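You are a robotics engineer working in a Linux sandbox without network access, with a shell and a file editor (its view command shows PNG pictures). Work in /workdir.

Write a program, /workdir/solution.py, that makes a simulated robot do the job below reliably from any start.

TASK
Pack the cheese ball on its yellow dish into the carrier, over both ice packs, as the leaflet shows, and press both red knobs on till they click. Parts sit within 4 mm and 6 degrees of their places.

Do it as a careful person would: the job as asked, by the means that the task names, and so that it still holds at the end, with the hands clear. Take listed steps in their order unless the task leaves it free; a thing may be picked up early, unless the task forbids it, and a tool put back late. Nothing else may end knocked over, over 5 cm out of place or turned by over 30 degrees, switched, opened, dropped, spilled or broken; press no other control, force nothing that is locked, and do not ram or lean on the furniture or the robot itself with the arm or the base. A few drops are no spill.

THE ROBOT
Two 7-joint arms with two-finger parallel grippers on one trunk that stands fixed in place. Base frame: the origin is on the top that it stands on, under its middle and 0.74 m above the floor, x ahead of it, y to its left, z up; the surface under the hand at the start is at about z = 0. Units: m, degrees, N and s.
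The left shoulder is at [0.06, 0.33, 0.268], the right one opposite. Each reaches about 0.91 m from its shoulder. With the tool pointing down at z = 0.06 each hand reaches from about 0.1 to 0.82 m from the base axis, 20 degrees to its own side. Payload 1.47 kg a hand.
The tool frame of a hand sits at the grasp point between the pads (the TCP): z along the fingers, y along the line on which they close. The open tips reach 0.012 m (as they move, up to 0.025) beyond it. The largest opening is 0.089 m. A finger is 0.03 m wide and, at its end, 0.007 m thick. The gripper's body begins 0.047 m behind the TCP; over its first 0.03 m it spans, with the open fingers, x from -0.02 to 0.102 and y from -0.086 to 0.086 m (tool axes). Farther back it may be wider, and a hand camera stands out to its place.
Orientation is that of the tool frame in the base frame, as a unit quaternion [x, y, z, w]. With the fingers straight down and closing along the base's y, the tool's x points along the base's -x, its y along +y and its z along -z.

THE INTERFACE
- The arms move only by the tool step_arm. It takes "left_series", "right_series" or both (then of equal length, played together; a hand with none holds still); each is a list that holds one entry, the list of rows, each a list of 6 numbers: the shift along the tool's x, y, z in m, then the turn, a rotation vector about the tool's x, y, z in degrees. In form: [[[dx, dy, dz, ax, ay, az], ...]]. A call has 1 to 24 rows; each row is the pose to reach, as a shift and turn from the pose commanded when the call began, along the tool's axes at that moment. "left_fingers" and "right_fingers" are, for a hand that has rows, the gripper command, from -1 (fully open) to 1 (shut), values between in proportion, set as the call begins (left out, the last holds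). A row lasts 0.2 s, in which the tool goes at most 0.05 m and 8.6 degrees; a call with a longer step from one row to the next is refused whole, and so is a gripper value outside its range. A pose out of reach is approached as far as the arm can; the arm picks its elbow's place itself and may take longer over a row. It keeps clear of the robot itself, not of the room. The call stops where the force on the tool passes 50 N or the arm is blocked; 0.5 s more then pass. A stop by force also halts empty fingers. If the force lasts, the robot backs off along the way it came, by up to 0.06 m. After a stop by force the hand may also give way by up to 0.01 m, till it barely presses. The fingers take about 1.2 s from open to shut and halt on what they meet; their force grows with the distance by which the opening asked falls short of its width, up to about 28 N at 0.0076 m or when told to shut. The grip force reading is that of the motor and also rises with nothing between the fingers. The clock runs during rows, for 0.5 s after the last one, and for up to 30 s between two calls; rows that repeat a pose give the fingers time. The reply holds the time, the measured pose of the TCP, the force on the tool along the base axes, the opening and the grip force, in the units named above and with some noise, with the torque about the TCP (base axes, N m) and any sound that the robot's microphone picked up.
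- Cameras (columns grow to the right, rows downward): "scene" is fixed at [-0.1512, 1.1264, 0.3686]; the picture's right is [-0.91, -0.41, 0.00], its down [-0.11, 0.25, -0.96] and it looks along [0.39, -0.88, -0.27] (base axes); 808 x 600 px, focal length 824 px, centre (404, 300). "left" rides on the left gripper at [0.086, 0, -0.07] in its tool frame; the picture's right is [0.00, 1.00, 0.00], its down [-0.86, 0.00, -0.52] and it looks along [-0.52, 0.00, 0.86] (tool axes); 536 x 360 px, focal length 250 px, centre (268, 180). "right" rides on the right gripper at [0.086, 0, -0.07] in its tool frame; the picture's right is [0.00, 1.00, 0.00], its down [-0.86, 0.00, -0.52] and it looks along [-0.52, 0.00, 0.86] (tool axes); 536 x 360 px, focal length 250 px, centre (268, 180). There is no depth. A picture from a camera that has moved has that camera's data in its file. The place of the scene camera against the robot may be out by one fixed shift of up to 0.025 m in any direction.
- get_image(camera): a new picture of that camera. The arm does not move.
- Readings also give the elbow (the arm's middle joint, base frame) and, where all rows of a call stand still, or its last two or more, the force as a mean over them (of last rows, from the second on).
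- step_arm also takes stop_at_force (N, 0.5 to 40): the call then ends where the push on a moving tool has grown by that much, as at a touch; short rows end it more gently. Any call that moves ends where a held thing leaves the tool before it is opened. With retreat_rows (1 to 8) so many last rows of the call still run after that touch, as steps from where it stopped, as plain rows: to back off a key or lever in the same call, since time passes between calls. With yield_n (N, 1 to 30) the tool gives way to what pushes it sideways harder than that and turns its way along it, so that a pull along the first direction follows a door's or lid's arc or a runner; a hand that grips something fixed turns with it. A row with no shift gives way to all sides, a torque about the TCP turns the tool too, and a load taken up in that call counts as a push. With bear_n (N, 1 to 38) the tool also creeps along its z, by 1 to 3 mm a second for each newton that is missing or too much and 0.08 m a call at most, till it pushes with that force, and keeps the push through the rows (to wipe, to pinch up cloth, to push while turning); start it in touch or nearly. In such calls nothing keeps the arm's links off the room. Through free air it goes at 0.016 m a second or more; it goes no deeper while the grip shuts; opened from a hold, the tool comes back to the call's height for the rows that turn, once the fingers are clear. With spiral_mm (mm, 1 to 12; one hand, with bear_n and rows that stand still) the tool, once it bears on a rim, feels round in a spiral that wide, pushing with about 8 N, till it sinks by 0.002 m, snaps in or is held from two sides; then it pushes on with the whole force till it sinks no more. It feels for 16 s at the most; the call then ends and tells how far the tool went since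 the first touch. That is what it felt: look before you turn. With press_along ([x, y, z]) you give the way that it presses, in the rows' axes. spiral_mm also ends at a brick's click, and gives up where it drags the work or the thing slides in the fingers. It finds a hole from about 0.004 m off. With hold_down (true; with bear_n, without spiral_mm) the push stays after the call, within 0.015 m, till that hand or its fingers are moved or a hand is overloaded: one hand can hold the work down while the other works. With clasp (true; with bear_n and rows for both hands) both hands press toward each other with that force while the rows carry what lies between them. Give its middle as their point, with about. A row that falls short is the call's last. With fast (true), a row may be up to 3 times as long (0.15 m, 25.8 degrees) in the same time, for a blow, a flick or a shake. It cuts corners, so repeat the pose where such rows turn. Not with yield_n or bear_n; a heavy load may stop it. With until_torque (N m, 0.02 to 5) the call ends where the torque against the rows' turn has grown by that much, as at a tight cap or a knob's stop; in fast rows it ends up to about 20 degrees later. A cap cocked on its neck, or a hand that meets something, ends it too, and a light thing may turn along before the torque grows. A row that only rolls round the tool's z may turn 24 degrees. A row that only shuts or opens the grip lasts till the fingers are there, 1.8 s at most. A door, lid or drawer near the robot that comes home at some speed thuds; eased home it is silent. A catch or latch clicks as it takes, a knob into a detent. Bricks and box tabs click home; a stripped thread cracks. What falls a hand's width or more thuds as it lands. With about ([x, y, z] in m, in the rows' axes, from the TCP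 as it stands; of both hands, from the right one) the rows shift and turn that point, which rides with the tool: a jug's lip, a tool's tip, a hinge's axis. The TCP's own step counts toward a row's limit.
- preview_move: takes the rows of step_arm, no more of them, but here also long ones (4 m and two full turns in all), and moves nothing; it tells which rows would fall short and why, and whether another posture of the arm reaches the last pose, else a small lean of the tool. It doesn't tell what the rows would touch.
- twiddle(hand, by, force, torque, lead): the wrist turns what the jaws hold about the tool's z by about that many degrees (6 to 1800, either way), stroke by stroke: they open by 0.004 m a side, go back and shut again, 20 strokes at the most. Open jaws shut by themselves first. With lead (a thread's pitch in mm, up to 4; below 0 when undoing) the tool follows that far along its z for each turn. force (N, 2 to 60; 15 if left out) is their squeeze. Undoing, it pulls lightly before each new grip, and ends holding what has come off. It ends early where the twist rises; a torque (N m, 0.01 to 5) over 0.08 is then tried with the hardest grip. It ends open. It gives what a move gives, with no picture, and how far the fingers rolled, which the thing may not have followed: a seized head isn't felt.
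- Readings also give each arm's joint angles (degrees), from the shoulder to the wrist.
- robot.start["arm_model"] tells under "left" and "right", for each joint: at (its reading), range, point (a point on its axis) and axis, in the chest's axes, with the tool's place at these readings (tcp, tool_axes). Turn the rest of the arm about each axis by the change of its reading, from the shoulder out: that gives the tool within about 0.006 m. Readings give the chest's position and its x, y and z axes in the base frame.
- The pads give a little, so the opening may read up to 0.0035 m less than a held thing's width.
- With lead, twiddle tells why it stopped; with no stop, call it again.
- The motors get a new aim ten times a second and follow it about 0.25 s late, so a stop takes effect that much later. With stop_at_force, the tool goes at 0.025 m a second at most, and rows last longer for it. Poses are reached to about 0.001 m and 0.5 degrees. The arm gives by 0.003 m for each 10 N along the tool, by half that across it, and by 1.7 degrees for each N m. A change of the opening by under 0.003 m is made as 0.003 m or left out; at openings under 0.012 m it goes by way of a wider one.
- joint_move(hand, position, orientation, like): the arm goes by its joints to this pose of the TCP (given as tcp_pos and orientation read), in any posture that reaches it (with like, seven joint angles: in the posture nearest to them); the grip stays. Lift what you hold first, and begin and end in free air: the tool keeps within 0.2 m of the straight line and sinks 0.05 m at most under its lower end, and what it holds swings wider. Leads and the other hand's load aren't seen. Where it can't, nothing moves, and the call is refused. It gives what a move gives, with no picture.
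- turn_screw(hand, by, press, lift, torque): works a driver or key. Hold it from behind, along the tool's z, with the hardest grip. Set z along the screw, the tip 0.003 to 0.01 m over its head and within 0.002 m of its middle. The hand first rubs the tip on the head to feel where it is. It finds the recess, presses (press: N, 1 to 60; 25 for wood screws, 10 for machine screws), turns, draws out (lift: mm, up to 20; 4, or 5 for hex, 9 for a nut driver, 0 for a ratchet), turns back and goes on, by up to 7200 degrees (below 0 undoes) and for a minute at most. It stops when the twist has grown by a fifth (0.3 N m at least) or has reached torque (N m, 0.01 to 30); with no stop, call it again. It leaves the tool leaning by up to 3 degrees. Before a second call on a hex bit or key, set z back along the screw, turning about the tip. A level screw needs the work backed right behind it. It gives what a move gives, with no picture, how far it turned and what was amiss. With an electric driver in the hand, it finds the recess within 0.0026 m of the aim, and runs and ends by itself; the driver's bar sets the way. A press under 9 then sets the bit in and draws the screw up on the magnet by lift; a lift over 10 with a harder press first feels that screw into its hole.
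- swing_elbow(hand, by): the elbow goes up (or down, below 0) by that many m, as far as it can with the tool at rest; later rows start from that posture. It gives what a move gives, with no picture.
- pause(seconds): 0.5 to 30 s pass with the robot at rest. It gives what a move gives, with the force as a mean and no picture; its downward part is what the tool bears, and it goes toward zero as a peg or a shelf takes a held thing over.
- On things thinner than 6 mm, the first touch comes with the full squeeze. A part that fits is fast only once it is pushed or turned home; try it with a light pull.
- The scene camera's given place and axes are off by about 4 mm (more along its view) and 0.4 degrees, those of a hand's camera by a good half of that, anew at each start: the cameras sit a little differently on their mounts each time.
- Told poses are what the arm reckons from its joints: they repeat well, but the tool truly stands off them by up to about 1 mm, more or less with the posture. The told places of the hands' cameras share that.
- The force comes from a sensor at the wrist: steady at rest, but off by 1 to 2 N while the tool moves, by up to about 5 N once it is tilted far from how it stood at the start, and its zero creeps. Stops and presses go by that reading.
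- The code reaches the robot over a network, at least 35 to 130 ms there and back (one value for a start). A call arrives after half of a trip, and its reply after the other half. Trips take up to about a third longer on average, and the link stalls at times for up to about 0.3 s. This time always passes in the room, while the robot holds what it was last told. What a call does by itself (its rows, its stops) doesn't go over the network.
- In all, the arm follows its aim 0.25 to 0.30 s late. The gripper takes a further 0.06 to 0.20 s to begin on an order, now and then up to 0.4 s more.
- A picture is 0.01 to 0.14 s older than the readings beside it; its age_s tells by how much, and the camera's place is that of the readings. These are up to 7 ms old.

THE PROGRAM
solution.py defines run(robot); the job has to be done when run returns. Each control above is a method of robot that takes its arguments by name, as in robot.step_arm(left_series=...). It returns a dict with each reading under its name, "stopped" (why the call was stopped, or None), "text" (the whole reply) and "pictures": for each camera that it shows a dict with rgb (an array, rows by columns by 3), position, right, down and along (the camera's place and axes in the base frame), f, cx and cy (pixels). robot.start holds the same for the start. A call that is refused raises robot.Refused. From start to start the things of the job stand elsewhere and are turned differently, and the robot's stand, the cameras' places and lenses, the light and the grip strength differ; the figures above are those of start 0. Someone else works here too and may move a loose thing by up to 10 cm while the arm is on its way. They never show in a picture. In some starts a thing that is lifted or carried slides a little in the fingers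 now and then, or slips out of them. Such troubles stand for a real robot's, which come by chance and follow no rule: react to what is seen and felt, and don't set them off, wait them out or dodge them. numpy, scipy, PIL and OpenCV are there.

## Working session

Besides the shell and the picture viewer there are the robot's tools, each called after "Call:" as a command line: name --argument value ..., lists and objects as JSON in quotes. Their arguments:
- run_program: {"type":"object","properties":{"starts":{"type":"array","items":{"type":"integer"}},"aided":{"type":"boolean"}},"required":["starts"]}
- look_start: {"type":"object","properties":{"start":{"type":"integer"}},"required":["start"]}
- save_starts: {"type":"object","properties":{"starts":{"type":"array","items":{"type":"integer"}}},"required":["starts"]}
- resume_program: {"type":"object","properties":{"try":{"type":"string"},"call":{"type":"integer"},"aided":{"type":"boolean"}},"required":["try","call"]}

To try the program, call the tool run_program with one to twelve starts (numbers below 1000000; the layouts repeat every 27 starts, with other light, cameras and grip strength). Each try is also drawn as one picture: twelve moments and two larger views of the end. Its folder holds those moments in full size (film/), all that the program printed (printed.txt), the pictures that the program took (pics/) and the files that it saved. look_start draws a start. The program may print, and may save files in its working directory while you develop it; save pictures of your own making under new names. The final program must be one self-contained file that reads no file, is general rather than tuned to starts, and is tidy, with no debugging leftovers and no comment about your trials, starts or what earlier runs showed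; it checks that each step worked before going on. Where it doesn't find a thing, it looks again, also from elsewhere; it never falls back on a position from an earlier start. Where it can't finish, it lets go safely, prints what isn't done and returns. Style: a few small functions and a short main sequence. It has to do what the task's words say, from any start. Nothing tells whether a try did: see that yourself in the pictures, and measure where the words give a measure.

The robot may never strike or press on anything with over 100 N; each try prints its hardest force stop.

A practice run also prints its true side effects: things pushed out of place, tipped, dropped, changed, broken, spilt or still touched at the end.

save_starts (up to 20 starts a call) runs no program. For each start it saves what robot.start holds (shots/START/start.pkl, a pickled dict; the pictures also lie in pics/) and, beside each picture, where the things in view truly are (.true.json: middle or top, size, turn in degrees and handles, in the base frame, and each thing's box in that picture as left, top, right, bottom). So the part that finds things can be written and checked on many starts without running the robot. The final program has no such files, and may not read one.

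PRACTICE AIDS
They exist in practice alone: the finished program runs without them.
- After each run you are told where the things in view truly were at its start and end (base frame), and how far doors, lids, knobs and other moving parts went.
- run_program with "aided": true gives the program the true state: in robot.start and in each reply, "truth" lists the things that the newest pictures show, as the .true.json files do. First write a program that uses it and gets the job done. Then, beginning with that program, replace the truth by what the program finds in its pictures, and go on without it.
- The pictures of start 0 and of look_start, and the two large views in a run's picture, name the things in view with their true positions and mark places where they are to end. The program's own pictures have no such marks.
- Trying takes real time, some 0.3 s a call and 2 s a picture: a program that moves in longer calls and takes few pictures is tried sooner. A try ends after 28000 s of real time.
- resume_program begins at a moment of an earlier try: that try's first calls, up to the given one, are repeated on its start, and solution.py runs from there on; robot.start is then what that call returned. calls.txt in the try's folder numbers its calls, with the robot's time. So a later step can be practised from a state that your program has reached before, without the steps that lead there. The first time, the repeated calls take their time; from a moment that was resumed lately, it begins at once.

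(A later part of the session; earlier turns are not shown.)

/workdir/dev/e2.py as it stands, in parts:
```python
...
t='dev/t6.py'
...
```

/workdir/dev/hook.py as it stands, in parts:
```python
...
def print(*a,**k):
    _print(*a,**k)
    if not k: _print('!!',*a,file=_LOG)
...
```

Call:
run_program --starts '[200,201,202,203,204,205,206,207,208,209,210,211]' --aided true

```text
start 200: the program ran to its end; ended at 479 s after 364 calls; force stops 0; side effects: none; picture: runs/017_start200/film.png
truly, at the start (base frame, m): carrier base middle [0.355, -0.191, 0.031], turned -171.0 degrees; ice pack middle [0.19, -0.006, 0.011], turned 21.0 degrees; ice pack middle [0.155, 0.181, 0.011], turned 163.0 degrees; carrier shelf middle [0.527, -0.636, 0.018], turned 8.0 degrees; cheese ball dish middle [0.293, -0.425, 0.047], turned 36.0 degrees; carrier dome middle [0.471, 0.199, 0.068], turned 136.0 degrees; locking knob middle [0.356, -0.56, 0.011], turned -154.0 degrees; leaflet middle [0.636, -0.204, 0.133], turned -90.0 degrees
truly, at the end (base frame, m): carrier base middle [0.352, -0.191, 0.031], turned -171.0 degrees; ice pack middle [0.344, -0.152, 0.016], turned 9.0 degrees; ice pack middle [0.357, -0.231, 0.016], turned -171.0 degrees; carrier shelf middle [0.351, -0.191, 0.048], turned -171.0 degrees; cheese ball dish middle [0.353, -0.191, 0.081], turned 9.0 degrees; carrier dome middle [0.353, -0.191, 0.11], turned -171.0 degrees; locking knob middle [0.483, -0.17, 0.058], turned -150.0 degrees; locking knob middle [0.22, -0.213, 0.058], turned -14.0 degrees; microwave start button middle [0.3, 0.51, 0.219], slid to -0.0 (shut 0.0, open 0.002)
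truly, parts that move: microwave start button slides from 0 (shut) to 2 (open) mm: -0 at the start, -0 to -0 on the way, -0 at the end
The carrier is packed; both knobs have clicked.

start 201: the program ran to its end; ended at 446 s after 324 calls; force stops 0; side effects: none; picture: runs/017_start201/film.png
truly, at the start (base frame, m): carrier base middle [0.382, 0.049, 0.031], turned -90.0 degrees; ice pack middle [0.193, 0.326, 0.011], turned -138.0 degrees; ice pack middle [0.214, 0.512, 0.011], turned -42.0 degrees; carrier shelf middle [0.388, -0.273, 0.018], turned -167.0 degrees; cheese ball dish middle [0.189, 0.079, 0.047], turned -165.0 degrees; carrier dome middle [0.526, 0.398, 0.068], turned 155.0 degrees; locking knob middle [0.259, -0.083, 0.011], turned 164.0 degrees; locking knob middle [0.236, -0.358, 0.011], turned 128.0 degrees; leaflet middle [0.628, 0.017, 0.133], turned -91.0 degrees
truly, at the end (base frame, m): carrier base middle [0.383, 0.047, 0.031], turned -90.0 degrees; ice pack middle [0.423, 0.048, 0.016], turned -90.0 degrees; ice pack middle [0.343, 0.047, 0.016], turned -91.0 degrees; carrier shelf middle [0.383, 0.048, 0.048], turned -90.0 degrees; cheese ball dish middle [0.383, 0.047, 0.081], turned -91.0 degrees; carrier dome middle [0.382, 0.048, 0.11], turned -90.0 degrees; locking knob middle [0.383, -0.086, 0.058], turned -125.0 degrees; locking knob middle [0.384, 0.18, 0.058], turned 177.0 degrees
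truly, parts that move: microwave time dial turns from 0 (shut) to 330 (open) degrees: 0 at the start, 0 to 0 on the way, 0 at the end
The carrier is packed; both knobs have clicked.

start 202: the program ran to its end; ended at 458 s after 331 calls; force stops 0; side effects: none; picture: runs/017_start202/film.png
truly, at the start (base frame, m): carrier base middle [0.325, -0.144, 0.031], turned 1.0 degrees; ice pack middle [0.268, 0.117, 0.011], turned -93.0 degrees; ice pack middle [0.144, 0.158, 0.011], turned 47.0 degrees; carrier shelf middle [0.452, -0.513, 0.018], turned 102.0 degrees; cheese ball dish middle [0.205, -0.368, 0.047], turned 92.0 degrees; carrier dome middle [0.424, 0.273, 0.068], turned -80.0 degrees; locking knob middle [0.197, -0.533, 0.011], turned -90.0 degrees; locking knob middle [0.148, -0.485, 0.011], turned -57.0 degrees; leaflet middle [0.623, -0.119, 0.133], turned -92.0 degrees
truly, at the end (base frame, m): carrier base middle [0.328, -0.144, 0.031], turned 2.0 degrees; carrier shelf middle [0.328, -0.144, 0.048], turned 1.0 degrees; cheese ball dish middle [0.328, -0.145, 0.081], turned 2.0 degrees; carrier dome middle [0.328, -0.144, 0.11], turned 1.0 degrees; locking knob middle [0.461, -0.141, 0.058], turned -28.0 degrees; locking knob middle [0.195, -0.148, 0.058], turned 170.0 degrees
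The carrier is packed; both knobs have clicked.

start 203: the program ran to its end; ended at 449 s after 326 calls; force stops 0; side effects: none; picture: runs/017_start203/film.png
truly, at the start (base frame, m): carrier base middle [0.396, -0.125, 0.031], turned -84.0 degrees; ice pack middle [0.122, -0.066, 0.011], turned -120.0 degrees; ice pack middle [0.253, 0.208, 0.011], turned -2.0 degrees; carrier shelf middle [0.589, -0.48, 0.018], turned -75.0 degrees; cheese ball dish middle [0.198, -0.308, 0.047], turned 72.0 degrees; carrier dome middle [0.437, 0.256, 0.068], turned -90.0 degrees; locking knob middle [0.403, -0.4, 0.011], turned 72.0 degrees; leaflet middle [0.65, -0.109, 0.133], turned -90.0 degrees
truly, at the end (base frame, m): carrier base middle [0.396, -0.124, 0.031], turned -83.0 degrees; ice pack middle [0.436, -0.119, 0.016], turned -83.0 degrees; carrier shelf middle [0.396, -0.125, 0.048], turned -84.0 degrees; cheese ball dish middle [0.396, -0.125, 0.081], turned -83.0 degrees; carrier dome middle [0.395, -0.124, 0.11], turned -83.0 degrees; locking knob middle [0.412, -0.256, 0.058], turned -32.0 degrees; locking knob middle [0.381, 0.008, 0.058], turned -149.0 degrees
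The carrier is packed; both knobs have clicked.

start 204: the program ran to its end; ended at 445 s after 326 calls; force stops 0; side effects: none; picture: runs/017_start204/film.png
truly, at the start (base frame, m): carrier base middle [0.376, -0.109, 0.031], turned -92.0 degrees; ice pack middle [0.175, 0.117, 0.011], turned 172.0 degrees; ice pack middle [0.208, 0.279, 0.011], turned -31.0 degrees; carrier shelf middle [0.39, -0.484, 0.018], turned -43.0 degrees; cheese ball dish middle [0.182, -0.18, 0.047], turned 164.0 degrees; carrier dome middle [0.426, 0.263, 0.068], turned -88.0 degrees; locking knob middle [0.101, -0.53, 0.011], turned -122.0 degrees; locking knob middle [0.347, -0.3, 0.011], turned -36.0 degrees; leaflet middle [0.642, -0.123, 0.133], turned -91.0 degrees
truly, at the end (base frame, m): carrier base middle [0.377, -0.109, 0.031], turned -92.0 degrees; ice pack middle [0.416, -0.111, 0.016], turned 88.0 degrees; carrier shelf middle [0.378, -0.108, 0.048], turned -92.0 degrees; cheese ball dish middle [0.378, -0.111, 0.081], turned -92.0 degrees; carrier dome middle [0.377, -0.111, 0.11], turned -92.0 degrees; locking knob middle [0.382, 0.024, 0.058], turned 25.0 degrees; locking knob middle [0.373, -0.242, 0.058], turned -29.0 degrees
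The carrier is packed; both knobs have clicked.

start 205: the program ran to its end; ended at 614 s after 439 calls; force stops 0; side effects: none; picture: runs/017_start205/film.png
truly, at the start (base frame, m): carrier base middle [0.367, 0.048, 0.031], turned -92.0 degrees; ice pack middle [0.225, 0.225, 0.011], turned 84.0 degrees; ice pack middle [0.16, 0.507, 0.011], turned 61.0 degrees; carrier shelf middle [0.508, -0.25, 0.018], turned 20.0 degrees; cheese ball dish middle [0.248, -0.381, 0.047], turned -79.0 degrees; carrier dome middle [0.389, 0.381, 0.068], turned -86.0 degrees; locking knob middle [0.291, -0.267, 0.011], turned 166.0 degrees; locking knob middle [0.282, -0.149, 0.011], turned -79.0 degrees; leaflet middle [0.635, 0.108, 0.133], turned -87.0 degrees
truly, at the end (base frame, m): carrier base middle [0.368, 0.048, 0.031], turned -93.0 degrees; ice pack middle [0.408, 0.046, 0.016], turned 87.0 degrees; ice pack middle [0.328, 0.049, 0.016], turned -93.0 degrees; carrier shelf middle [0.368, 0.049, 0.048], turned 87.0 degrees; cheese ball dish middle [0.368, 0.049, 0.081], turned -93.0 degrees; carrier dome middle [0.368, 0.047, 0.11], turned -93.0 degrees; locking knob middle [0.361, -0.085, 0.058], turned 39.0 degrees; locking knob middle [0.375, 0.181, 0.058], turned 44.0 degrees
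truly, parts that move: microwave time dial turns from 0 (shut) to 330 (open) degrees: 0 at the start, 0 to 0 on the way, 0 at the end
Trying again: the shelf is not where it was.
Trying again: the dish slipped out of the fingers.
The carrier is packed; both knobs have clicked.

start 206: the program ran to its end; ended at 454 s after 321 calls; force stops 0; side effects: none; picture: runs/017_start206/film.png
truly, at the start (base frame, m): carrier base middle [0.394, 0.016, 0.031], turned -84.0 degrees; ice pack middle [0.226, 0.119, 0.011], turned 96.0 degrees; ice pack middle [0.225, 0.384, 0.011], turned -45.0 degrees; carrier shelf middle [0.255, -0.411, 0.018], turned -114.0 degrees; cheese ball dish middle [0.14, -0.068, 0.047], turned -67.0 degrees; carrier dome middle [0.572, 0.346, 0.068], turned -177.0 degrees; locking knob middle [0.256, -0.212, 0.011], turned 102.0 degrees; locking knob middle [0.352, -0.215, 0.011], turned -60.0 degrees; leaflet middle [0.625, -0.042, 0.133], turned -86.0 degrees
truly, at the end (base frame, m): carrier base middle [0.395, 0.019, 0.031], turned -84.0 degrees; ice pack middle [0.434, 0.022, 0.016], turned 96.0 degrees; ice pack middle [0.356, 0.015, 0.016], turned 96.0 degrees; carrier shelf middle [0.395, 0.019, 0.048], turned -84.0 degrees; cheese ball dish middle [0.396, 0.018, 0.081], turned -85.0 degrees; carrier dome middle [0.395, 0.018, 0.11], turned 96.0 degrees; locking knob middle [0.408, -0.113, 0.058], turned -3.0 degrees; locking knob middle [0.382, 0.151, 0.058], turned 34.0 degrees
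truly, parts that move: microwave time dial turns from 0 (shut) to 330 (open) degrees: 0 at the start, 0 to 0 on the way, 0 at the end
The carrier is packed; both knobs have clicked.

start 207: the program ran to its end; ended at 449 s after 330 calls; force stops 0; side effects: none; picture: runs/017_start207/film.png
truly, at the start (base frame, m): carrier base middle [0.409, -0.094, 0.031], turned -80.0 degrees; ice pack middle [0.199, -0.026, 0.011], turned 141.0 degrees; ice pack middle [0.074, 0.143, 0.011], turned -5.0 degrees; carrier shelf middle [0.413, -0.434, 0.018], turned -169.0 degrees; cheese ball dish middle [0.188, -0.478, 0.047], turned 133.0 degrees; carrier dome middle [0.413, 0.293, 0.068], turned -87.0 degrees; locking knob middle [0.227, -0.18, 0.011], turned 172.0 degrees; locking knob middle [0.251, -0.246, 0.011], turned -136.0 degrees; leaflet middle [0.636, -0.104, 0.133], turned -90.0 degrees
truly, at the end (base frame, m): carrier base middle [0.41, -0.096, 0.031], turned -81.0 degrees; ice pack middle [0.449, -0.089, 0.016], turned 99.0 degrees; carrier shelf middle [0.409, -0.094, 0.048], turned -81.0 degrees; cheese ball dish middle [0.41, -0.095, 0.081], turned -81.0 degrees; carrier dome middle [0.409, -0.096, 0.11], turned 99.0 degrees; locking knob middle [0.388, 0.035, 0.058], turned -29.0 degrees; locking knob middle [0.431, -0.227, 0.058], turned 164.0 degrees
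The carrier is packed; both knobs have clicked.

start 208: the program ran to its end; ended at 432 s after 329 calls; force stops 0; side effects: none; picture: runs/017_start208/film.png
truly, at the start (base frame, m): carrier base middle [0.409, -0.089, 0.031], turned -84.0 degrees; ice pack middle [0.241, 0.122, 0.011], turned -83.0 degrees; ice pack middle [0.099, 0.169, 0.011], turned 46.0 degrees; carrier shelf middle [0.38, -0.442, 0.018], turned 173.0 degrees; cheese ball dish middle [0.137, -0.128, 0.047], turned 26.0 degrees; carrier dome middle [0.467, 0.301, 0.068], turned -164.0 degrees; locking knob middle [0.185, -0.327, 0.011], turned -77.0 degrees; locking knob middle [0.419, -0.571, 0.011], turned 27.0 degrees; leaflet middle [0.634, -0.125, 0.133], turned -91.0 degrees
truly, at the end (base frame, m): carrier base middle [0.404, -0.083, 0.031], turned -85.0 degrees; ice pack middle [0.445, -0.081, 0.016], turned -85.0 degrees; ice pack middle [0.365, -0.087, 0.016], turned -85.0 degrees; carrier shelf middle [0.403, -0.084, 0.048], turned 95.0 degrees; cheese ball dish middle [0.404, -0.082, 0.081], turned 90.0 degrees; carrier dome middle [0.403, -0.082, 0.11], turned 95.0 degrees; locking knob middle [0.415, -0.216, 0.058], turned 177.0 degrees; locking knob middle [0.394, 0.05, 0.058], turned 162.0 degrees; leaflet middle [0.634, -0.125, 0.133], turned -91.0 degrees
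truly, parts that move: microwave start button slides from 0 (shut) to 2 (open) mm: -0 at the start, -0 to -0 on the way, -0 at the end; microwave stop button slides from 0 (shut) to 2 (open) mm: -0 at the start, -0 to -0 on the way, -0 at the end
The carrier is packed; both knobs have clicked.
Could not park: the left arm was stopped (left hand): the held thing left the tool; the commanded pose is now the measured one.

start 209: the program ran to its end; ended at 2132 s after 1139 calls; force stops 0; side effects: none; picture: runs/017_start209/film.png
truly, at the start (base frame, m): carrier base middle [0.402, -0.002, 0.031], turned -91.0 degrees; ice pack middle [0.131, 0.113, 0.011], turned 84.0 degrees; ice pack middle [0.171, 0.317, 0.011], turned -73.0 degrees; carrier shelf middle [0.468, -0.429, 0.018], turned -165.0 degrees; cheese ball dish middle [0.193, -0.07, 0.047], turned 16.0 degrees; carrier dome middle [0.393, 0.356, 0.068], turned 108.0 degrees; locking knob middle [0.221, -0.447, 0.011], turned 90.0 degrees; leaflet middle [0.605, -0.05, 0.133], turned -89.0 degrees
truly, at the end (base frame, m): carrier base middle [0.403, -0.002, 0.031], turned -90.0 degrees; ice pack middle [0.443, -0.003, 0.016], turned 89.0 degrees; ice pack middle [0.364, 0.0, 0.016], turned 89.0 degrees; carrier shelf middle [0.403, -0.001, 0.048], turned 90.0 degrees; cheese ball dish middle [0.193, -0.07, 0.047], turned 16.0 degrees; carrier dome middle [0.393, 0.356, 0.068], turned 108.0 degrees; locking knob middle [0.221, -0.447, 0.011], turned 90.0 degrees; locking knob middle [0.126, -0.227, 0.011], turned 123.0 degrees
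Trying again: the shelf sits off its place.
Trying again: the shelf cannot be brought to its place.
Trying again: the shelf cannot be brought to its place.
Trying again: the shelf cannot be brought to its place.
Trying again: the shelf cannot be brought to its place.
Trying again: the shelf cannot be brought to its place.
Trying again: the shelf cannot be brought to its place.
Trying again: the shelf cannot be brought to its place.
Trying again: the shelf cannot be brought to its place.
Trying again: the shelf cannot be brought to its place.
Trying again: the shelf cannot be brought to its place.
Trying again: the shelf cannot be brought to its place.
Trying again: the shelf cannot be brought to its place.
Trying again: the shelf cannot be brought to its place.
Trying again: the shelf cannot be brought to its place.
Trying again: the shelf cannot be brought to its place.
Giving up: the shelf could not be packed. Not packed: shelf, dish, dome, knob, knob.

start 210: the program ran to its end; ended at 1633 s after 991 calls; force stops 0; side effects: none; picture: runs/017_start210/film.png
truly, at the start (base frame, m): carrier base middle [0.418, -0.205, 0.031], turned -92.0 degrees; ice pack middle [0.24, -0.235, 0.011], turned -66.0 degrees; ice pack middle [0.13, 0.146, 0.011], turned 75.0 degrees; carrier shelf middle [0.533, -0.571, 0.018], turned 1.0 degrees; cheese ball dish middle [0.301, -0.476, 0.047], turned 69.0 degrees; carrier dome middle [0.395, 0.193, 0.068], turned -92.0 degrees; locking knob middle [0.081, -0.504, 0.011], turned -48.0 degrees; locking knob middle [0.302, -0.64, 0.011], turned -12.0 degrees; leaflet middle [0.633, -0.19, 0.133], turned -91.0 degrees
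truly, at the end (base frame, m): carrier base middle [0.419, -0.206, 0.031], turned -92.0 degrees; ice pack middle [0.46, -0.207, 0.016], turned 88.0 degrees; ice pack middle [0.38, -0.204, 0.016], turned -92.0 degrees; carrier shelf middle [0.533, -0.571, 0.018], turned 1.0 degrees; cheese ball dish middle [0.301, -0.476, 0.047], turned 69.0 degrees; carrier dome middle [0.395, 0.193, 0.068], turned -92.0 degrees; locking knob middle [0.081, -0.504, 0.011], turned -48.0 degrees; locking knob middle [0.302, -0.64, 0.011], turned -12.0 degrees
Trying again: the ice pack slipped out of the fingers.
Trying again: the ice pack sits off its place.
Trying again: the ice pack cannot be brought to its place.
Trying again: the ice pack cannot be brought to its place.
Trying again: the ice pack cannot be brought to its place.
Trying again: the ice pack cannot be brought to its place.
Trying again: the ice pack cannot be brought to its place.
Trying again: the ice pack cannot be brought to its place.
Trying again: the ice pack cannot be brought to its place.
Trying again: the ice pack cannot be brought to its place.
Trying again: the ice pack cannot be brought to its place.
Trying again: the ice pack cannot be brought to its place.
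Trying again: the ice pack cannot be brought to its place.
Trying again: the ice pack cannot be brought to its place.
Trying again: the ice pack cannot be brought to its place.
Giving up: the ice pack could not be packed. Not packed: ice pack, shelf, dish, dome, knob, knob.

start 211: the program ran to its end; ended at 1448 s after 1012 calls; force stops 0; side effects: none; picture: runs/017_start211/film.png
truly, at the start (base frame, m): carrier base middle [0.31, 0.058, 0.031], turned -179.0 degrees; ice pack middle [0.203, 0.282, 0.011], turned 148.0 degrees; ice pack middle [0.156, 0.523, 0.011], turned 40.0 degrees; carrier shelf middle [0.446, -0.253, 0.018], turned -22.0 degrees; cheese ball dish middle [0.111, -0.15, 0.047], turned 105.0 degrees; carrier dome middle [0.473, 0.503, 0.068], turned 49.0 degrees; locking knob middle [0.234, -0.27, 0.011], turned 177.0 degrees; locking knob middle [0.317, -0.083, 0.011], turned 66.0 degrees; leaflet middle [0.602, 0.095, 0.133], turned -90.0 degrees
truly, at the end (base frame, m): carrier base middle [0.31, 0.058, 0.031], turned -179.0 degrees; ice pack middle [0.31, 0.098, 0.016], turned -179.0 degrees; ice pack middle [0.311, 0.019, 0.016], turned 2.0 degrees; carrier shelf middle [0.309, 0.058, 0.048], turned -179.0 degrees; cheese ball dish middle [0.111, -0.15, 0.047], turned 105.0 degrees; carrier dome middle [0.473, 0.503, 0.068], turned 49.0 degrees; locking knob middle [0.234, -0.27, 0.011], turned 177.0 degrees; locking knob middle [0.317, -0.083, 0.011], turned 66.0 degrees
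truly, parts that move: microwave time dial turns from 0 (shut) to 330 (open) degrees: 0 at the start, 0 to 0 on the way, 0 at the end
Trying again: the left arm refused a move: it found no way there; nothing moved.
Trying again: the left arm refused a move: it found no way there; nothing moved.
Trying again: the left arm refused a move: it found no way there; nothing moved.
Trying again: the left arm refused a move: it found no way there; nothing moved.
Trying again: the left arm refused a move: it found no way there; nothing moved.
Trying again: the left arm refused a move: it found no way there; nothing moved.
Trying again: the left arm refused a move: it found no way there; nothing moved.
Trying again: the left arm refused a move: it found no way there; nothing moved.
Trying again: the left arm refused a move: it found no way there; nothing moved.
Trying again: the left arm refused a move: it found no way there; nothing moved.
Trying again: the left arm refused a move: it found no way there; nothing moved.
Trying again: the left arm refused a move: it found no way there; nothing moved.
Trying again: the left arm refused a move: it found no way there; nothing moved.
Trying again: the left arm refused a move: it found no way there; nothing moved.
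Trying again: the left arm refused a move: it found no way there; nothing moved.
Trying again: the left arm refused a move: it found no way there; nothing moved.
Giving up: the dish could not be packed. Not packed: dish, dome, knob, knob.
```

```bash
cd /workdir; ls runs/017_start209; for s in 209; do n=$(grep -n '!!' runs/017_start$s/log.txt | head -1 | cut -d: -f1); sed -n "$((n-45)),$((n+3))p" runs/017_start$s/log.txt | cut -c1-220; grep -E 'IDENT|SURVEY' runs/017_start$s/log.txt | head -12 | cut -c1-250; done
```

```text
calls.txt
film
film.png
idents.pkl
log.txt
pics
printed.txt
shots.pkl
slides.pkl
solution.py
103 149.6 step r [0.4176, -0.2853, 0.5847] F [-0.3, 0.0, 0.3] M [0.02, -0.07, 0.0] w 0.0884 0.1 {'right_fingers': -1.0} 
104 150.9 join r [0.5032, -0.2789, 0.6312] q [77, 7, -75, 50, -2, 106, 1] 5.3 de 4 F [0.1, 0.7, 1.2]  
106 get_image right shot 24
107 153.7 join r [0.4174, -0.2855, 0.585] q [77, 6, -73, 50, -3, 128, 2] 7.2 de 8 F [-0.1, -0.2, 0.3]  
109 get_image right shot 25
  SURVEY [('base', 0.401, -0.004, 90), ('shelf', 0.465, -0.435, 15), ('dish', 0.191, -0.073, 16), ('dome', 0.392, 0.354, 108), ('knob', 0.214, -0.454, 0), ('knob', 0.122, -0.231, 0)] 
===== shelf right cost 0.03 lean 0 x -0.087 open 0.035 
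110 158.3 step r [0.4173, -0.2856, 0.5846] F [-0.2, -0.1, 0.3] M [0.03, -0.04, 0.01] w 0.0343 0.0 {'right_fingers': 0.213} 
111 160.1 join r [0.5432, -0.3486, 0.4109] q [36, 6, -39, 81, -1, 95, -11] 0.6 de 0 F [-0.2, 0.2, 0.2]  
112 161.7 join r [0.5483, -0.413, 0.2133] q [-2, 6, -8, 113, 1, 62, -25] 0.4 de 1 F [-0.5, 0.2, 0.3]  
113 162.9 join r [0.5491, -0.4124, 0.1163] q [-7, 13, -3, 120, 1, 47, -25] 0.4 de 0 F [-0.6, 0.1, 0.3]  
115 get_image right shot 26
  FIT14 shelf share 0.92 moved [-3.5 -4.   0. ] [ 0.  -0.   0.4] err [-1.  -1.3  0. ] yaw 0.2 tilt 0.0/0
116 166.2 step r [0.5502, -0.4079, 0.0663] F [-0.4, 0.2, 0.5] M [-0.02, -0.09, 0.01] w 0.0343 0.0  
118 get_image right shot 27
  FIT15 shelf share 0.80 moved [-0.4 -0.7  0. ] [ 0. -0. -0.] err [-0.8 -0.5  0. ] yaw 0.2 tilt 0.0/0
  FIT16 shelf share 0.87 moved [-0.  -0.1  0. ] [-0. -0.  0.] err [-0.8 -0.4  0.1] yaw 0.2 tilt 0.0/0
119 169.8 step r [0.5518, -0.4067, 0.0371] F [-0.1, 0.2, 0.4] M [-0.02, -0.05, 0.01] w 0.0343 0.1 {'stop_at_force': 8} 
120 171.4 step r [0.5517, -0.4067, 0.037] F [-0.3, 0.0, 0.5] M [0.01, -0.08, 0.02] w 0.0059 27.5 {'right_fingers': 1.0} 
122 get_image right shot 28
123 175.8 step r [0.5516, -0.4066, 0.1165] F [-0.7, 0.1, -1.2] M [0.0, -0.23, 0.0] w 0.0059 27.4  
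124 177.0 join r [0.5516, -0.4065, 0.2139] q [-6, 6, -3, 112, 0, 62, -24] 2.9 de 1 F [-0.7, 0.2, -1.2]  
125 179.3 join r [0.5048, -0.2248, 0.2167] q [6, -2, 7, 121, 0, 61, 50] 6.7 de 1 F [-0.3, -0.1, -0.9]  
126 181.6 join r [0.4007, -0.0915, 0.2134] q [29, -9, 6, 129, 1, 60, 124] 3.1 de 3 F [0.0, -0.1, -1.0]  
127 182.7 join r [0.4002, -0.091, 0.1462] q [28, -4, 6, 136, 1, 48, 125] 0.4 de 0 F [-0.2, -0.1, -0.5]  
129 get_image right shot 29
  SLID shelf 2.2mm 0.3deg shot 29  [ 0.4  0.4 -1.1] after err [ 0.1 -1.1 -0.7] yaw 0.3 tilt 0.3/1
131 get_image right shot 30
  SLID shelf 2.2mm 0.3deg shot 30  [ 0.4  0.4 -0.2] after err [ 0.1 -1.1  0.2] yaw 0.3 tilt 0.3/1
  FIT17 shelf held share 0.77 moved [ 0.2 -0.  -0. ] [ 0.  -0.1 -0. ] err [ 0.1 -0.9  0.2] yaw 0.3 tilt 0.4/1
  FIT17 base share 0.86 moved [ 2.3 -1.8  0. ] [0.  0.  0.4] err [-0.   0.2 -0.5] yaw -0.0 tilt 0.0/0
132 188.8 step r [0.4031, -0.0869, 0.0971] F [-0.1, -0.1, -1.0] M [-0.1, -0.04, 0.0] w 0.0059 27.1 {'stop_at_force': 5} 
134 get_image right shot 31
  SLID shelf 2.4mm 0.6deg shot 31  [ 0.7  0.4 -0.3] after err [ 0.2 -1.   0.5] yaw 0.0 tilt 0.5/0
  FIT18 shelf held share 0.88 moved [ 0.2 -0.   0.1] [ 0.  -0.1 -0. ] err [ 0.3 -0.8  0.6] yaw -0.0 tilt 0.6/0
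  FIT18 base share 0.77 moved [0.5 0.2 0. ] [-0.   0.   0.2] err [-0.2  0.7 -0.5] yaw 0.2 tilt 0.0/0
  FIT19 shelf held share 0.88 moved [ 0.2 -0.  -0. ] [-0.  -0.1 -0. ] err [ 0.3 -0.6  0.6] yaw -0.0 tilt 0.6/0
  FIT19 base share 0.81 moved [ 0.2 -0.   0. ] [-0.  0. -0.] err [-0.2  0.9 -0.4] yaw 0.1 tilt 0.0/0
135 194.8 step r [0.4033, -0.0858, 0.0672] F [-0.6, -0.1, 1.1] M [0.03, -0.05, 0.03] w 0.0059 27.8 {'stop_at_force': 5} ['stopped in row 20 (right hand): the force on the tool changed by as much as was asked; the command
  LOWER shelf above 0.1
136 196.2 step r [0.4033, -0.0858, 0.0672] F [-0.3, 0.2, 0.4] M [-0.04, -0.07, 0.0] w 0.0221 0.1 {'right_fingers': 0.506} 
137 199.3 step r [0.4032, -0.086, 0.1474] F [-0.5, 0.0, 0.1] M [-0.01, -0.1, 0.0] w 0.0221 0.0  
139 get_image right shot 32
  FIT20 shelf share 0.74 moved [-2.6 -4.6  7.9] [0.2 1.2 0.2] err [ 4.5 -2.3  8. ] yaw 0.3 tilt 1.2/0
  FIT20 base share 0.91 moved [-0.7 -0.4 -0.1] [-0.  -0.   0.1] err [ 0.2  0.2 -0.5] yaw 0.2 tilt 0.0/0
!! Trying again: the shelf sits off its place.
140 202.1 join r [0.4027, -0.086, 0.2105] q [35, -8, 0, 128, -1, 60, 126] 0.3 de 1 F [-0.8, -0.2, 0.3]  
141 204.2 join r [0.4949, -0.1911, 0.3917] q [43, 0, -25, 89, 0, 94, 63] 14.7 de 1 F [-0.5, 0.2, -0.3]  
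142 206.4 join r [0.4174, -0.2849, 0.5848] q [80, 6, -77, 50, -2, 128, 2] 3.3 de 5 F [-0.3, 0.4, 0.2]  
  SURVEY [('base', 0.401, -0.004, 89), ('ice pack', 0.128, 0.112, 84), ('ice pack', 0.169, 0.317, 106), ('shelf', 0.465, -0.435, 15), ('dish', 0.191, -0.072, 16), ('dome', 0.393, 0.355, 108), ('knob', 0.122, -0.23, 0), ('knob', 0.215, -0.454, 0)] [ 0
  SURVEY [('base', 0.404, -0.005, 89), ('ice pack', 0.169, 0.315, 106), ('shelf', 0.465, -0.435, 15), ('dish', 0.191, -0.073, 16), ('dome', 0.392, 0.354, 108), ('knob', 0.215, -0.454, 0), ('knob', 0.122, -0.23, 0)] 
  SURVEY [('base', 0.401, -0.004, 90), ('shelf', 0.465, -0.435, 15), ('dish', 0.191, -0.073, 16), ('dome', 0.392, 0.354, 108), ('knob', 0.214, -0.454, 0), ('knob', 0.122, -0.231, 0)] 
  IDENT shelf [43, 44, 45] [([0.403, -0.002, 0.03], True, 'err [ 0.5 -0.5  0.3] yaw 0.2 tilt 0.4/0')]
  SURVEY [('base', 0.403, -0.004, 90), ('dish', 0.193, -0.072, 16), ('dome', 0.392, 0.355, 108), ('knob', 0.217, -0.452, 0), ('knob', 0.123, -0.23, -1), ('shelf', 0.403, -0.002, 90)] 
  IDENT shelf [56, 57, 58] [([0.404, -0.002, 0.03], True, 'err [ 1.7 -0.9  0.4] yaw 0.2 tilt 0.6/0')]
  SURVEY [('base', 0.403, -0.005, 90), ('dish', 0.192, -0.072, 16), ('dome', 0.392, 0.356, 108), ('knob', 0.216, -0.451, 1), ('knob', 0.122, -0.23, 0), ('shelf', 0.404, -0.002, 90)] 
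  IDENT shelf [69, 70, 71] [([0.404, -0.001, 0.03], True, 'err [ 1.  -0.1  0.5] yaw 0.2 tilt 0.4/0')]
  SURVEY [('base', 0.403, -0.005, 90), ('dish', 0.192, -0.073, 16), ('dome', 0.392, 0.355, 108), ('knob', 0.216, -0.452, 0), ('knob', 0.123, -0.231, 0), ('shelf', 0.404, -0.001, 90)] 
  IDENT shelf [82, 83, 84] [([0.404, -0.002, 0.031], True, 'err [ 0.9 -0.4  0.5] yaw 0.2 tilt 0.4/0')]
  SURVEY [('base', 0.403, -0.004, 90), ('dish', 0.193, -0.072, 16), ('dome', 0.392, 0.355, 108), ('knob', 0.217, -0.452, 0), ('knob', 0.123, -0.231, 0), ('shelf', 0.404, -0.002, 90)] 
  IDENT shelf [95, 96, 97] [([0.404, -0.001, 0.031], True, 'err [ 0.9 -0.4  0.5] yaw 0.2 tilt 0.3/0')]
```

```bash
cd /workdir; for s in 210; do grep -E 'IDENT|!!|=====|SLID|LOWER' runs/017_start$s/log.txt | head -22 | cut -c1-250;  n=$(grep -n '!!' runs/017_start$s/log.txt | sed -n 2p | cut -d: -f1); sed -n "$((n-22)),$((n))p" runs/017_start$s/log.txt | cut -c1-220; done
```

```text
===== ice pack left cost 0.12 lean 0 x -0.0 open 0.075 
!! Trying again: the ice pack slipped out of the fingers.
  IDENT ice pack [11, 12, 13] [([0.245, -0.234, -0.0], False, 'err [-0.8 -0.1 -0.1] yaw -0.1 tilt 0.0/0')]
  IDENT ice pack [14, 15, 16] [([0.131, 0.146, -0.0], False, 'err [ 0.6 -0.  -0.1] yaw 0.1 tilt 0.0/0')]
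===== ice pack left cost 0.12 lean 0 x -0.0 open 0.075 
  LOWER ice pack above -0.9
  IDENT ice pack [28, 29, 30] [([0.131, 0.146, -0.0], False, 'err [ 0.5 -0.1 -0.1] yaw 0.0 tilt 0.0/0')]
===== ice pack right cost 0.82 lean 10 x 0.004 open 0.075 
  SLID ice pack 3.2mm 0.6deg shot 34 TRUE [-0.8 -0.1  3.4] after err [ 0.3  2.4 -0.4] yaw 0.2 tilt 1.0/0
  SLID ice pack 3.2mm 0.6deg shot 35 TRUE [-0.8 -0.2  3.4] after err [ 0.2  2.4 -0.4] yaw 0.2 tilt 1.1/0
  SLID ice pack 3.0mm 0.3deg shot 36 TRUE [-1.2 -0.6  2.8] after err [-0.3  2.  -0.7] yaw 0.2 tilt 0.4/1
  LOWER ice pack above -0.5
!! Trying again: the ice pack sits off its place.
  IDENT ice pack [47, 48, 49] [([0.38, -0.204, 0.0], False, 'err [-0.1  0.1 -4.9] yaw 0.4 tilt 0.0/0')]
!! Trying again: the ice pack cannot be brought to its place.
  IDENT ice pack [59, 60, 61] [([0.38, -0.204, 0.0], False, 'err [-0.1  0.3 -4.9] yaw 0.3 tilt 0.0/0')]
!! Trying again: the ice pack cannot be brought to its place.
  IDENT ice pack [71, 72, 73] [([0.38, -0.204, 0.0], False, 'err [-0.   0.2 -4.9] yaw 0.3 tilt 0.0/0')]
!! Trying again: the ice pack cannot be brought to its place.
  IDENT ice pack [83, 84, 85] [([0.38, -0.204, 0.0], False, 'err [-0.1  0.1 -4.9] yaw 0.3 tilt 0.0/0')]
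!! Trying again: the ice pack cannot be brought to its place.
  IDENT ice pack [95, 96, 97] [([0.38, -0.204, 0.0], False, 'err [-0.1  0.4 -4.9] yaw 0.3 tilt 0.0/0')]
169 234.0 join r [0.3785, -0.2447, 0.2103] q [52, -26, -27, 142, -22, 69, 128] 4.5 de 12 F [-0.2, 1.2, -1.5]  
170 235.2 join r [0.3783, -0.2448, 0.0981] q [50, -13, -31, 152, -23, 45, 129] 5.2 de 7 F [-0.2, 0.4, -1.5]  
172 get_image right shot 34
  SLID ice pack 3.2mm 0.6deg shot 34 TRUE [-0.8 -0.1  3.4] after err [ 0.3  2.4 -0.4] yaw 0.2 tilt 1.0/0
174 get_image right shot 35
  SLID ice pack 3.2mm 0.6deg shot 35 TRUE [-0.8 -0.2  3.4] after err [ 0.2  2.4 -0.4] yaw 0.2 tilt 1.1/0
  FIT13 ice pack held share 0.86 moved [-0.2  0.  -0.4] [ 0.  0. -0.] err [ 0.2  2.3 -0.8] yaw 0.2 tilt 1.0/0
  FIT13 base share 0.76 moved [ 2.  -1.4  0. ] [-0.  -0.   0.1] err [ 0.1  1.7 -0.4] yaw 0.3 tilt 0.0/0
175 241.7 step r [0.3812, -0.1975, 0.0725] F [-0.2, 1.1, -1.4] M [-0.15, -0.02, 0.01] w 0.0529 27.6 {'stop_at_force': 5} 
177 get_image right shot 36
  SLID ice pack 3.0mm 0.3deg shot 36 TRUE [-1.2 -0.6  2.8] after err [-0.3  2.  -0.7] yaw 0.2 tilt 0.4/1
  FIT14 ice pack held share 0.87 moved [-0.1  0.  -0.3] [0. 0. 0.] err [-0.4  1.9 -1. ] yaw 0.2 tilt 0.4/1
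  FIT14 base share 1.00 moved [-0.4 -0.3  0. ] [-0.  -0.   0.1] err [ 0.3  1.3 -0.4] yaw 0.4 tilt 0.0/0
  FIT15 ice pack held share 0.89 moved [-0.2  0.  -0.1] [ 0.  0. -0.] err [-0.4  1.7 -1. ] yaw 0.2 tilt 0.5/1
  FIT15 base share 0.75 moved [ 0.2  0.  -0. ] [-0.  -0.  -0.2] err [ 0.3  1.5 -0.5] yaw 0.2 tilt 0.0/0
178 247.5 step r [0.3822, -0.1972, 0.0415] F [-0.4, 0.7, -1.1] M [-0.09, -0.06, 0.01] w 0.0529 27.8 {'stop_at_force': 5} ['stopped in row 20 (right hand): the force on the tool changed by as much as was asked; the comman
  LOWER ice pack above -0.5
179 248.7 step r [0.3827, -0.197, 0.0417] F [1.3, 1.3, 0.4] M [-0.14, -0.05, 0.0] w 0.0573 0.0 {'right_fingers': -0.303} 
180 252.3 step r [0.3806, -0.2416, 0.1014] F [-0.4, 0.9, -0.1] M [-0.14, -0.05, 0.01] w 0.0577 0.1  
182 get_image right shot 37
  FIT16 ice pack share 0.91 moved [ 4.1  2.  -0.9] [0.1 1.7 0.4] err [-0.5  6.2 -0.9] yaw 0.6 tilt 1.7/0
  FIT16 base share 0.87 moved [ 0.2  2.4 -0. ] [-0.  -0.   0.2] err [-0.1  2.8 -0.5] yaw 0.4 tilt 0.0/0
!! Trying again: the ice pack sits off its place.
```

```bash
cd /workdir; for s in 211; do n=$(grep -n '!!' runs/017_start$s/log.txt | head -1 | cut -d: -f1); sed -n "$((n-16)),$((n+3))p" runs/017_start$s/log.txt | cut -c1-260; grep -E '=====' runs/017_start$s/log.txt | cut -c1-200;  grep REFUSED runs/017_start$s/log.txt | awk 'NR%4==0' | sed 's/.*like/like/' | cut -c1-150| head; done; tail -12 runs/017_start208/log.txt | cut -c1-260
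```

```text
146 get_image left shot 33
147 211.3 join l [0.4177, 0.2854, 0.5852] q [76, 6, -72, 50, -3, 128, 2] 8.5 de 8 F [-0.4, -0.6, -0.7]  
149 get_image left shot 34
150 214.0 join r [0.5043, -0.2793, 0.6314] q [75, 6, -72, 50, -4, 106, 2] 8.3 de 7 F [0.0, 0.0, 0.3]  
152 get_image right shot 35
153 216.5 join r [0.4182, -0.2857, 0.585] q [78, 6, -75, 50, -2, 128, 2] 4.9 de 6 F [0.3, -0.1, 0.1]  
155 get_image right shot 36
  SURVEY [('base', 0.31, 0.058, 1), ('dish', 0.112, -0.149, 105), ('dome', 0.47, 0.5, 49), ('knob', 0.233, -0.268, 0), ('knob', 0.317, -0.083, -1)] 
===== dish left cost 1.72 lean 0 x -0.064 open 0.035 
156 221.0 step l [0.4174, 0.2854, 0.5846] F [-0.1, -0.4, -0.7] M [0.09, -0.02, 0.0] w 0.0352 0.1 {'left_fingers': 0.213} 
157 222.8 join l [0.4156, -0.0224, 0.4206] q [73, 10, -28, 74, -4, 98, 6] 2.2 de 2 F [0.0, -0.9, -0.9]  
158 joint_move REFUSED it found no way there; nothing moved {'hand': 'left', 'position': [0.12916512084780893, -0.21164812472254052, 0.22967193332760627], 'like': [73.71477921129417, 14.740702933842641, 10.181981909992032, 98.33443404423633, -2.797509250066355
159 224.2 join l [0.301, -0.1487, 0.3211] q [72, 12, -7, 86, -4, 83, 8] 2.1 de 2 F [-0.5, -0.9, -0.3]  
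160 joint_move REFUSED it found no way there; nothing moved {'hand': 'left', 'position': [0.12916512084780893, -0.21164812472254052, 0.22967193332760627], 'like': [73.71477921129417, 14.740702933842641, 10.181981909992032, 98.33443404423633, -2.797509250066355
161 226.2 join l [0.2214, -0.1889, 0.2736] q [71, 14, 3, 92, -4, 75, 9] 1.4 de 2 F [-0.6, -0.3, -0.3]  
162 joint_move REFUSED it found no way there; nothing moved {'hand': 'left', 'position': [0.12916512084780893, -0.21164812472254052, 0.22967193332760627], 'like': [73.71477921129417, 14.740702933842641, 10.181981909992032, 98.33443404423633, -2.797509250066355
!! Trying again: the left arm refused a move: it found no way there; nothing moved.
163 228.7 join l [0.4405, 0.0208, 0.4392] q [72, 11, -35, 71, -2, 102, 5] 3.8 de 3 F [-0.3, -0.3, -0.7]  
164 230.4 join l [0.4175, 0.2853, 0.5848] q [80, 6, -77, 50, -2, 128, 2] 3.2 de 6 F [0.0, 0.0, -0.7]  
165 232.2 step l [0.4171, 0.2845, 0.5847] F [0.0, -0.5, -0.8] M [0.12, 0.01, 0.01] w 0.0884 0.1 {'left_fingers': -1.0} 
===== ice pack right cost 0.54 lean -10 x -0.004 open 0.075 
===== ice pack left cost 0.91 lean -10 x -0.004 open 0.075 
===== shelf left cost 0.1 lean 0 x -0.087 open 0.035 
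===== dish left cost 1.72 lean 0 x -0.064 open 0.035 
===== dish left cost 1.92 lean 0 x -0.064 open 0.035 
===== dish left cost 2.65 lean 0 x -0.064 open 0.035 
===== dish left cost 4.67 lean 0 x -0.064 open 0.035 
===== dish left cost 5.23 lean 0 x -0.064 open 0.035 
===== dish left cost 5.58 lean 0 x -0.064 open 0.035 
===== dish left cost 8.06 lean 0 x -0.064 open 0.035 
===== dish left cost 8.18 lean 0 x -0.064 open 0.035 
===== dish left cost 8.38 lean 0 x -0.064 open 0.035 
===== dish left cost 10.87 lean 0 x -0.064 open 0.035 
===== dish left cost 11.11 lean 0 x -0.064 open 0.035 
===== dish left cost 11.65 lean 0 x -0.064 open 0.035 
===== dish left cost 13.96 lean 0 x -0.064 open 0.035 
===== dish left cost 14.3 lean 0 x -0.064 open 0.035 
===== dish left cost 14.5 lean 0 x -0.064 open 0.035 
===== dish left cost 16.99 lean 0 x -0.064 open 0.035 
like': [26.152999628305366, 33.418753923392586, 72.17211340790166, 96.51441506301012, -32.914372673778644, 74.79852144587954, 30.0], 'orientation': [0
like': [128.39101946041512, 22.580289241282458, -53.885622729842765, 97.58872479257963, 19.305168321303483, 69.74202567169914, -5.0], 'orientation': [
like': [73.91442485911978, 14.857075436396826, 10.09863109748838, 98.17235020534326, -2.7973026050121916, 67.21913232175862, 10.0], 'orientation': [0.
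like': [128.32137416755484, 22.542706887127594, -53.80577088670084, 97.5980141690726, 19.25573297222195, 69.72475332851053, -5.0], 'orientation': [0.7
like': [74.01027354791819, 14.856642391839756, 10.030816934397762, 98.16988325695922, -2.7795104202435823, 67.21455129732422, 10.0], 'orientation': [0
like': [26.1572726008109, 33.50666826585103, 72.25040072870888, 96.48607550424657, -33.00548579071108, 74.84943211657293, 30.0], 'orientation': [0.794
like': [74.13855668752055, 14.823791067397678, 9.872593798680157, 98.20540188834707, -2.7284598675430516, 67.20889128603898, 10.0], 'orientation': [0.
like': [26.147225041670765, 33.49711490095862, 72.2530687769086, 96.49712055708949, -32.996788057128356, 74.84407804898456, 30.0], 'orientation': [0.7
like': [128.4584591184747, 22.64907000654233, -54.020224552720364, 97.56777176210505, 19.392993067163786, 69.77202712629094, -5.0], 'orientation': [0.
like': [26.11559365873245, 33.49891073625406, 72.28140449846134, 96.51594357044183, -33.00496850277449, 74.84149985537238, 30.0], 'orientation': [0.79
  LOWER knob above 11.1
322 418.1 step l [0.424, -0.2268, 0.0817] F [-1.0, 1.1, 8.0] M [0.08, -0.13, -0.01] w 0.0237 27.9 {'bear_n': 8, 'yield_n': 1} 
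  THREAD above 1.1 [0.2 0.5]
323 420.6 step l [0.424, -0.2268, 0.0817] F [-2.0, 1.6, 11.9] M [0.11, -0.09, 0.0] w 0.0237 28.4 {'bear_n': 12} 
324 423.2 step l [0.4242, -0.227, 0.0815] F [-5.5, 6.9, 23.6] M [0.34, 0.03, 0.02] w 0.0237 28.1 {'bear_n': 24} 
325 425.7 step l [0.4256, -0.2291, 0.0797] F [-6.4, 8.9, 35.6] M [0.42, 0.07, 0.05] w 0.0237 27.8 {'bear_n': 37} ['heard: snap']
326 427.5 step l [0.4252, -0.2289, 0.0797] F [-0.6, -0.1, -0.2] M [0.03, -0.11, -0.01] w 0.0384 0.1 {'left_fingers': 0.135} 
327 430.1 step l [0.4234, -0.2247, 0.112] F [-0.6, 2.4, -7.8] M [0.14, -0.04, -0.01] w 0.0396 14.5  
!! The carrier is packed; both knobs have clicked.
328 431.2 join l [0.4161, -0.2153, 0.1692] q [57, 52, 4, 49, -8, 88, -24] 4.9 de 26 F [-1.9, -0.1, 1.5]  ['stopped (left hand): the held thing left the tool; the commanded pose is now the measured one']
329 432.2 join l [0.4224, -0.2252, 0.1117] q [57, 59, 4, 44, -8, 86, -24] 0.6 de 1 F [-0.5, -0.3, -0.5]  
!! Could not park: the left arm was stopped (left hand): the held thing left the tool; the commanded pose is now the measured one.
```

```bash
cd /workdir; grep -E '=====' runs/017_start208/log.txt | tail -2; tail -30 runs/017_start208/log.txt | head -19 | cut -c1-240; tail -8 runs/017_start208/calls.txt | cut -c1-400; ls runs/017_start208/film
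```

```text
===== knob right cost 0.7 lean -10 x -0.004 open 0.05 
===== knob left cost 1.28 lean -10 x -0.004 open 0.05 
306 395.9 step l [0.1927, -0.3268, 0.0339] F [-0.7, 0.1, 0.2] M [0.0, -0.13, 0.01] w 0.0237 28.3 {'left_fingers': 1.0} 
308 get_image left shot 71
309 399.5 step l [0.1922, -0.3269, 0.0938] F [-0.6, 0.2, -0.3] M [-0.02, -0.12, 0.02] w 0.0237 27.5  
310 400.6 join l [0.1923, -0.3265, 0.2108] q [52, 50, 44, 59, -23, 79, 108] 0.7 de 1 F [-0.3, 0.1, -0.1]  
311 402.6 join l [0.3101, -0.2685, 0.1893] q [55, 48, 23, 54, -14, 86, 42] 0.4 de 1 F [-0.6, -0.4, 0.0]  
312 404.7 join l [0.4105, -0.1983, 0.2107] q [57, 46, 3, 51, -6, 92, -25] 1.6 de 2 F [-0.9, -0.1, -0.2]  
313 405.7 join l [0.4271, -0.2258, 0.1411] q [57, 59, 3, 40, -7, 90, -24] 1.9 de 2 F [-0.4, -0.3, -0.3]  
315 get_image left shot 72
317 get_image left shot 73
  FIT44 knob held share 0.56 moved [1.  0.  0.1] [ 0.  -0.1  0. ] err [ 0.2 -1.9 -0.6] yaw 0.0 tilt 0.1/0
  FIT44 base share 0.78 moved [-0.6  2.5 -0. ] [-0.  -0.  -0.3] err [ 0.4 -2.6 -0.5] yaw -0.1 tilt 0.0/0
318 410.0 step l [0.4235, -0.2269, 0.1108] F [-0.5, -0.2, -0.2] M [0.04, -0.1, -0.02] w 0.0237 27.8 {'stop_at_force': 5} 
320 get_image left shot 74
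  FIT45 knob held share 0.80 moved [1.  0.  0.2] [ 0.  -0.1  0. ] err [ 0.9 -1.2 -0.1] yaw 0.0 tilt 0.0/0
  FIT45 base share 0.81 moved [ 0.4 -0.3 -0. ] [ 0.  -0.  -0.2] err [ 0.6 -2.1 -0.6] yaw -0.2 tilt 0.0/0
  FIT46 knob held share 0.84 moved [0.5 0.  0.1] [ 0. -0.  0.] err [ 0.8 -0.7 -0. ] yaw 0.0 tilt 0.1/0
  FIT46 base share 0.80 moved [ 0.5  0.1 -0. ] [ 0.  -0.   0.1] err [ 0.5 -1.6 -0.6] yaw -0.2 tilt 0.0/0
321 414.5 step l [0.4239, -0.2267, 0.0917] F [-0.5, 0.4, 0.4] M [0.05, -0.1, -0.01] w 0.0237 27.7 {'stop_at_force': 5} ['stopped in row 14 (left hand): the force on the tool changed by as much as was asked; the commanded pose now l']
  LOWER knob above 11.1
322 418.1 s step_arm
323 420.6 s step_arm
324 423.2 s step_arm
325 425.7 s step_arm
326 427.5 s step_arm
327 430.1 s step_arm
328 431.2 s joint_move
329 432.2 s joint_move
00_0s.png
01_24s.png
02_50s.png
03_72s.png
04_96s.png
05_122s.png
06_145s.png
07_184s.png
08_231s.png
09_287s.png
10_355s.png
11_432s.png
```

View /workdir/runs/017_start208/film.png

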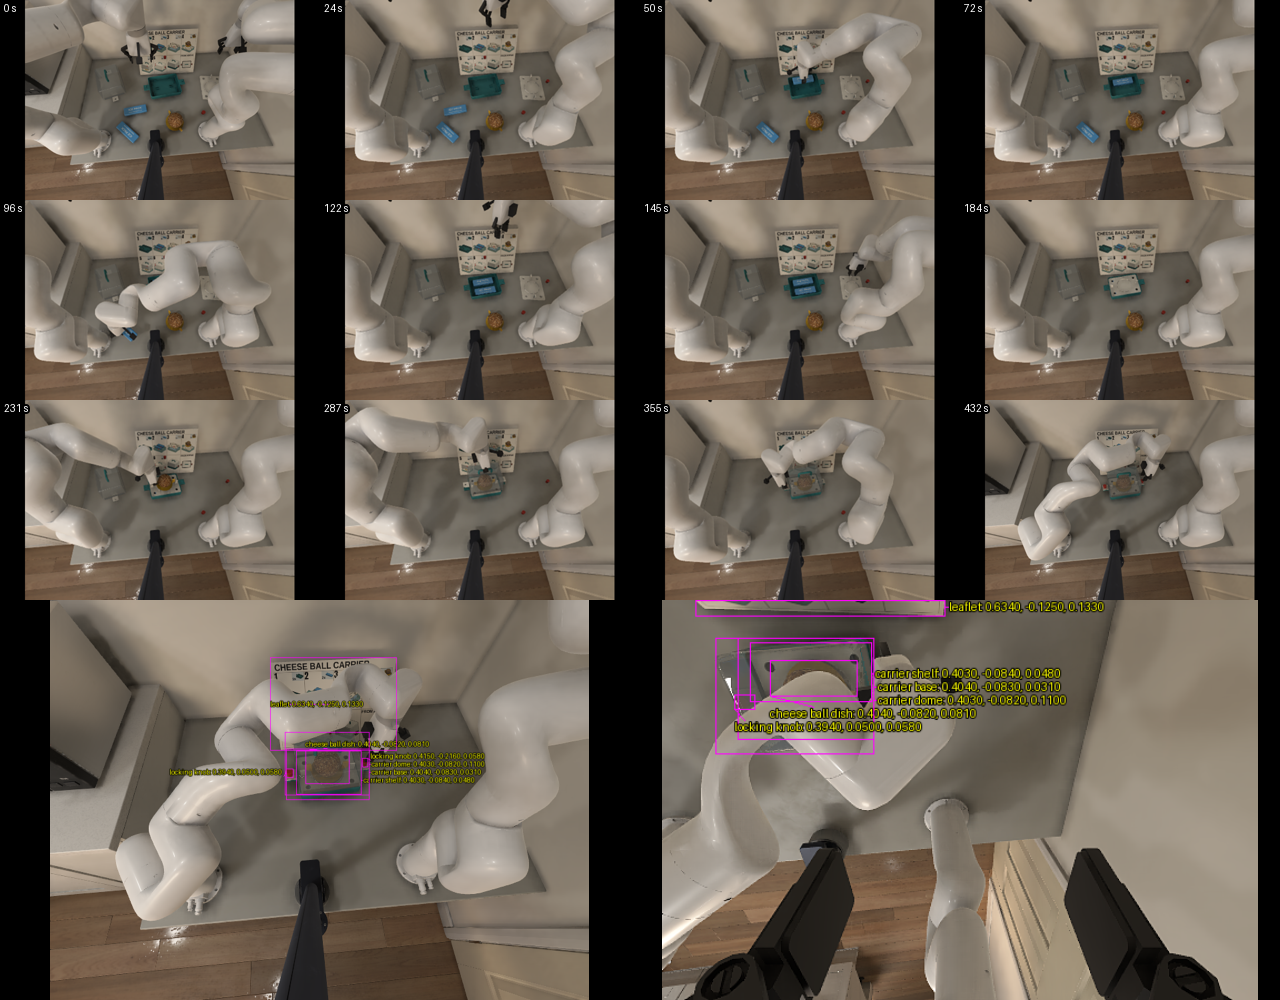

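```bash
cd /workdir; cat > solution.py <<'E'
import numpy as np, cv2
def run(robot):
    def show(tag,r):
        print(tag,r['left_tcp_pos'],r['left_wrist_force'],r['left_wrist_torque'],r['left_gripper_width'],r['left_finger_force'],np.round(r['left_joint angles']),r['stopped'],[l[:200] for l in r['text'].split('\n') if not l.startswith(('hardest','stops so','left_','right_','clock','chest','truth'))])
    def pic(tag):
        r=robot.get_image(camera='left'); cv2.imwrite(f'x_{tag}.png',r['pictures']['left']['rgb'][...,::-1])
        print([(t['name'],t['centre'],t.get('tilt')) for t in r.get('truth') or () if 'knob' in t['name'] or 'base' in t['name']])
    show('start',robot.start); pic('a')
    from scipy.spatial.transform import Rotation
    R=Rotation.from_quat(robot.start['left_orientation']).as_matrix()
    print(np.round(R,2))
    for i in range(6):
        r=robot.step_arm(left_series=[[list(R.T@[0,0,.008])+[0,0,0]]*2]); show(i,r); pic(str(i))
E
```

```text
(no output)
```

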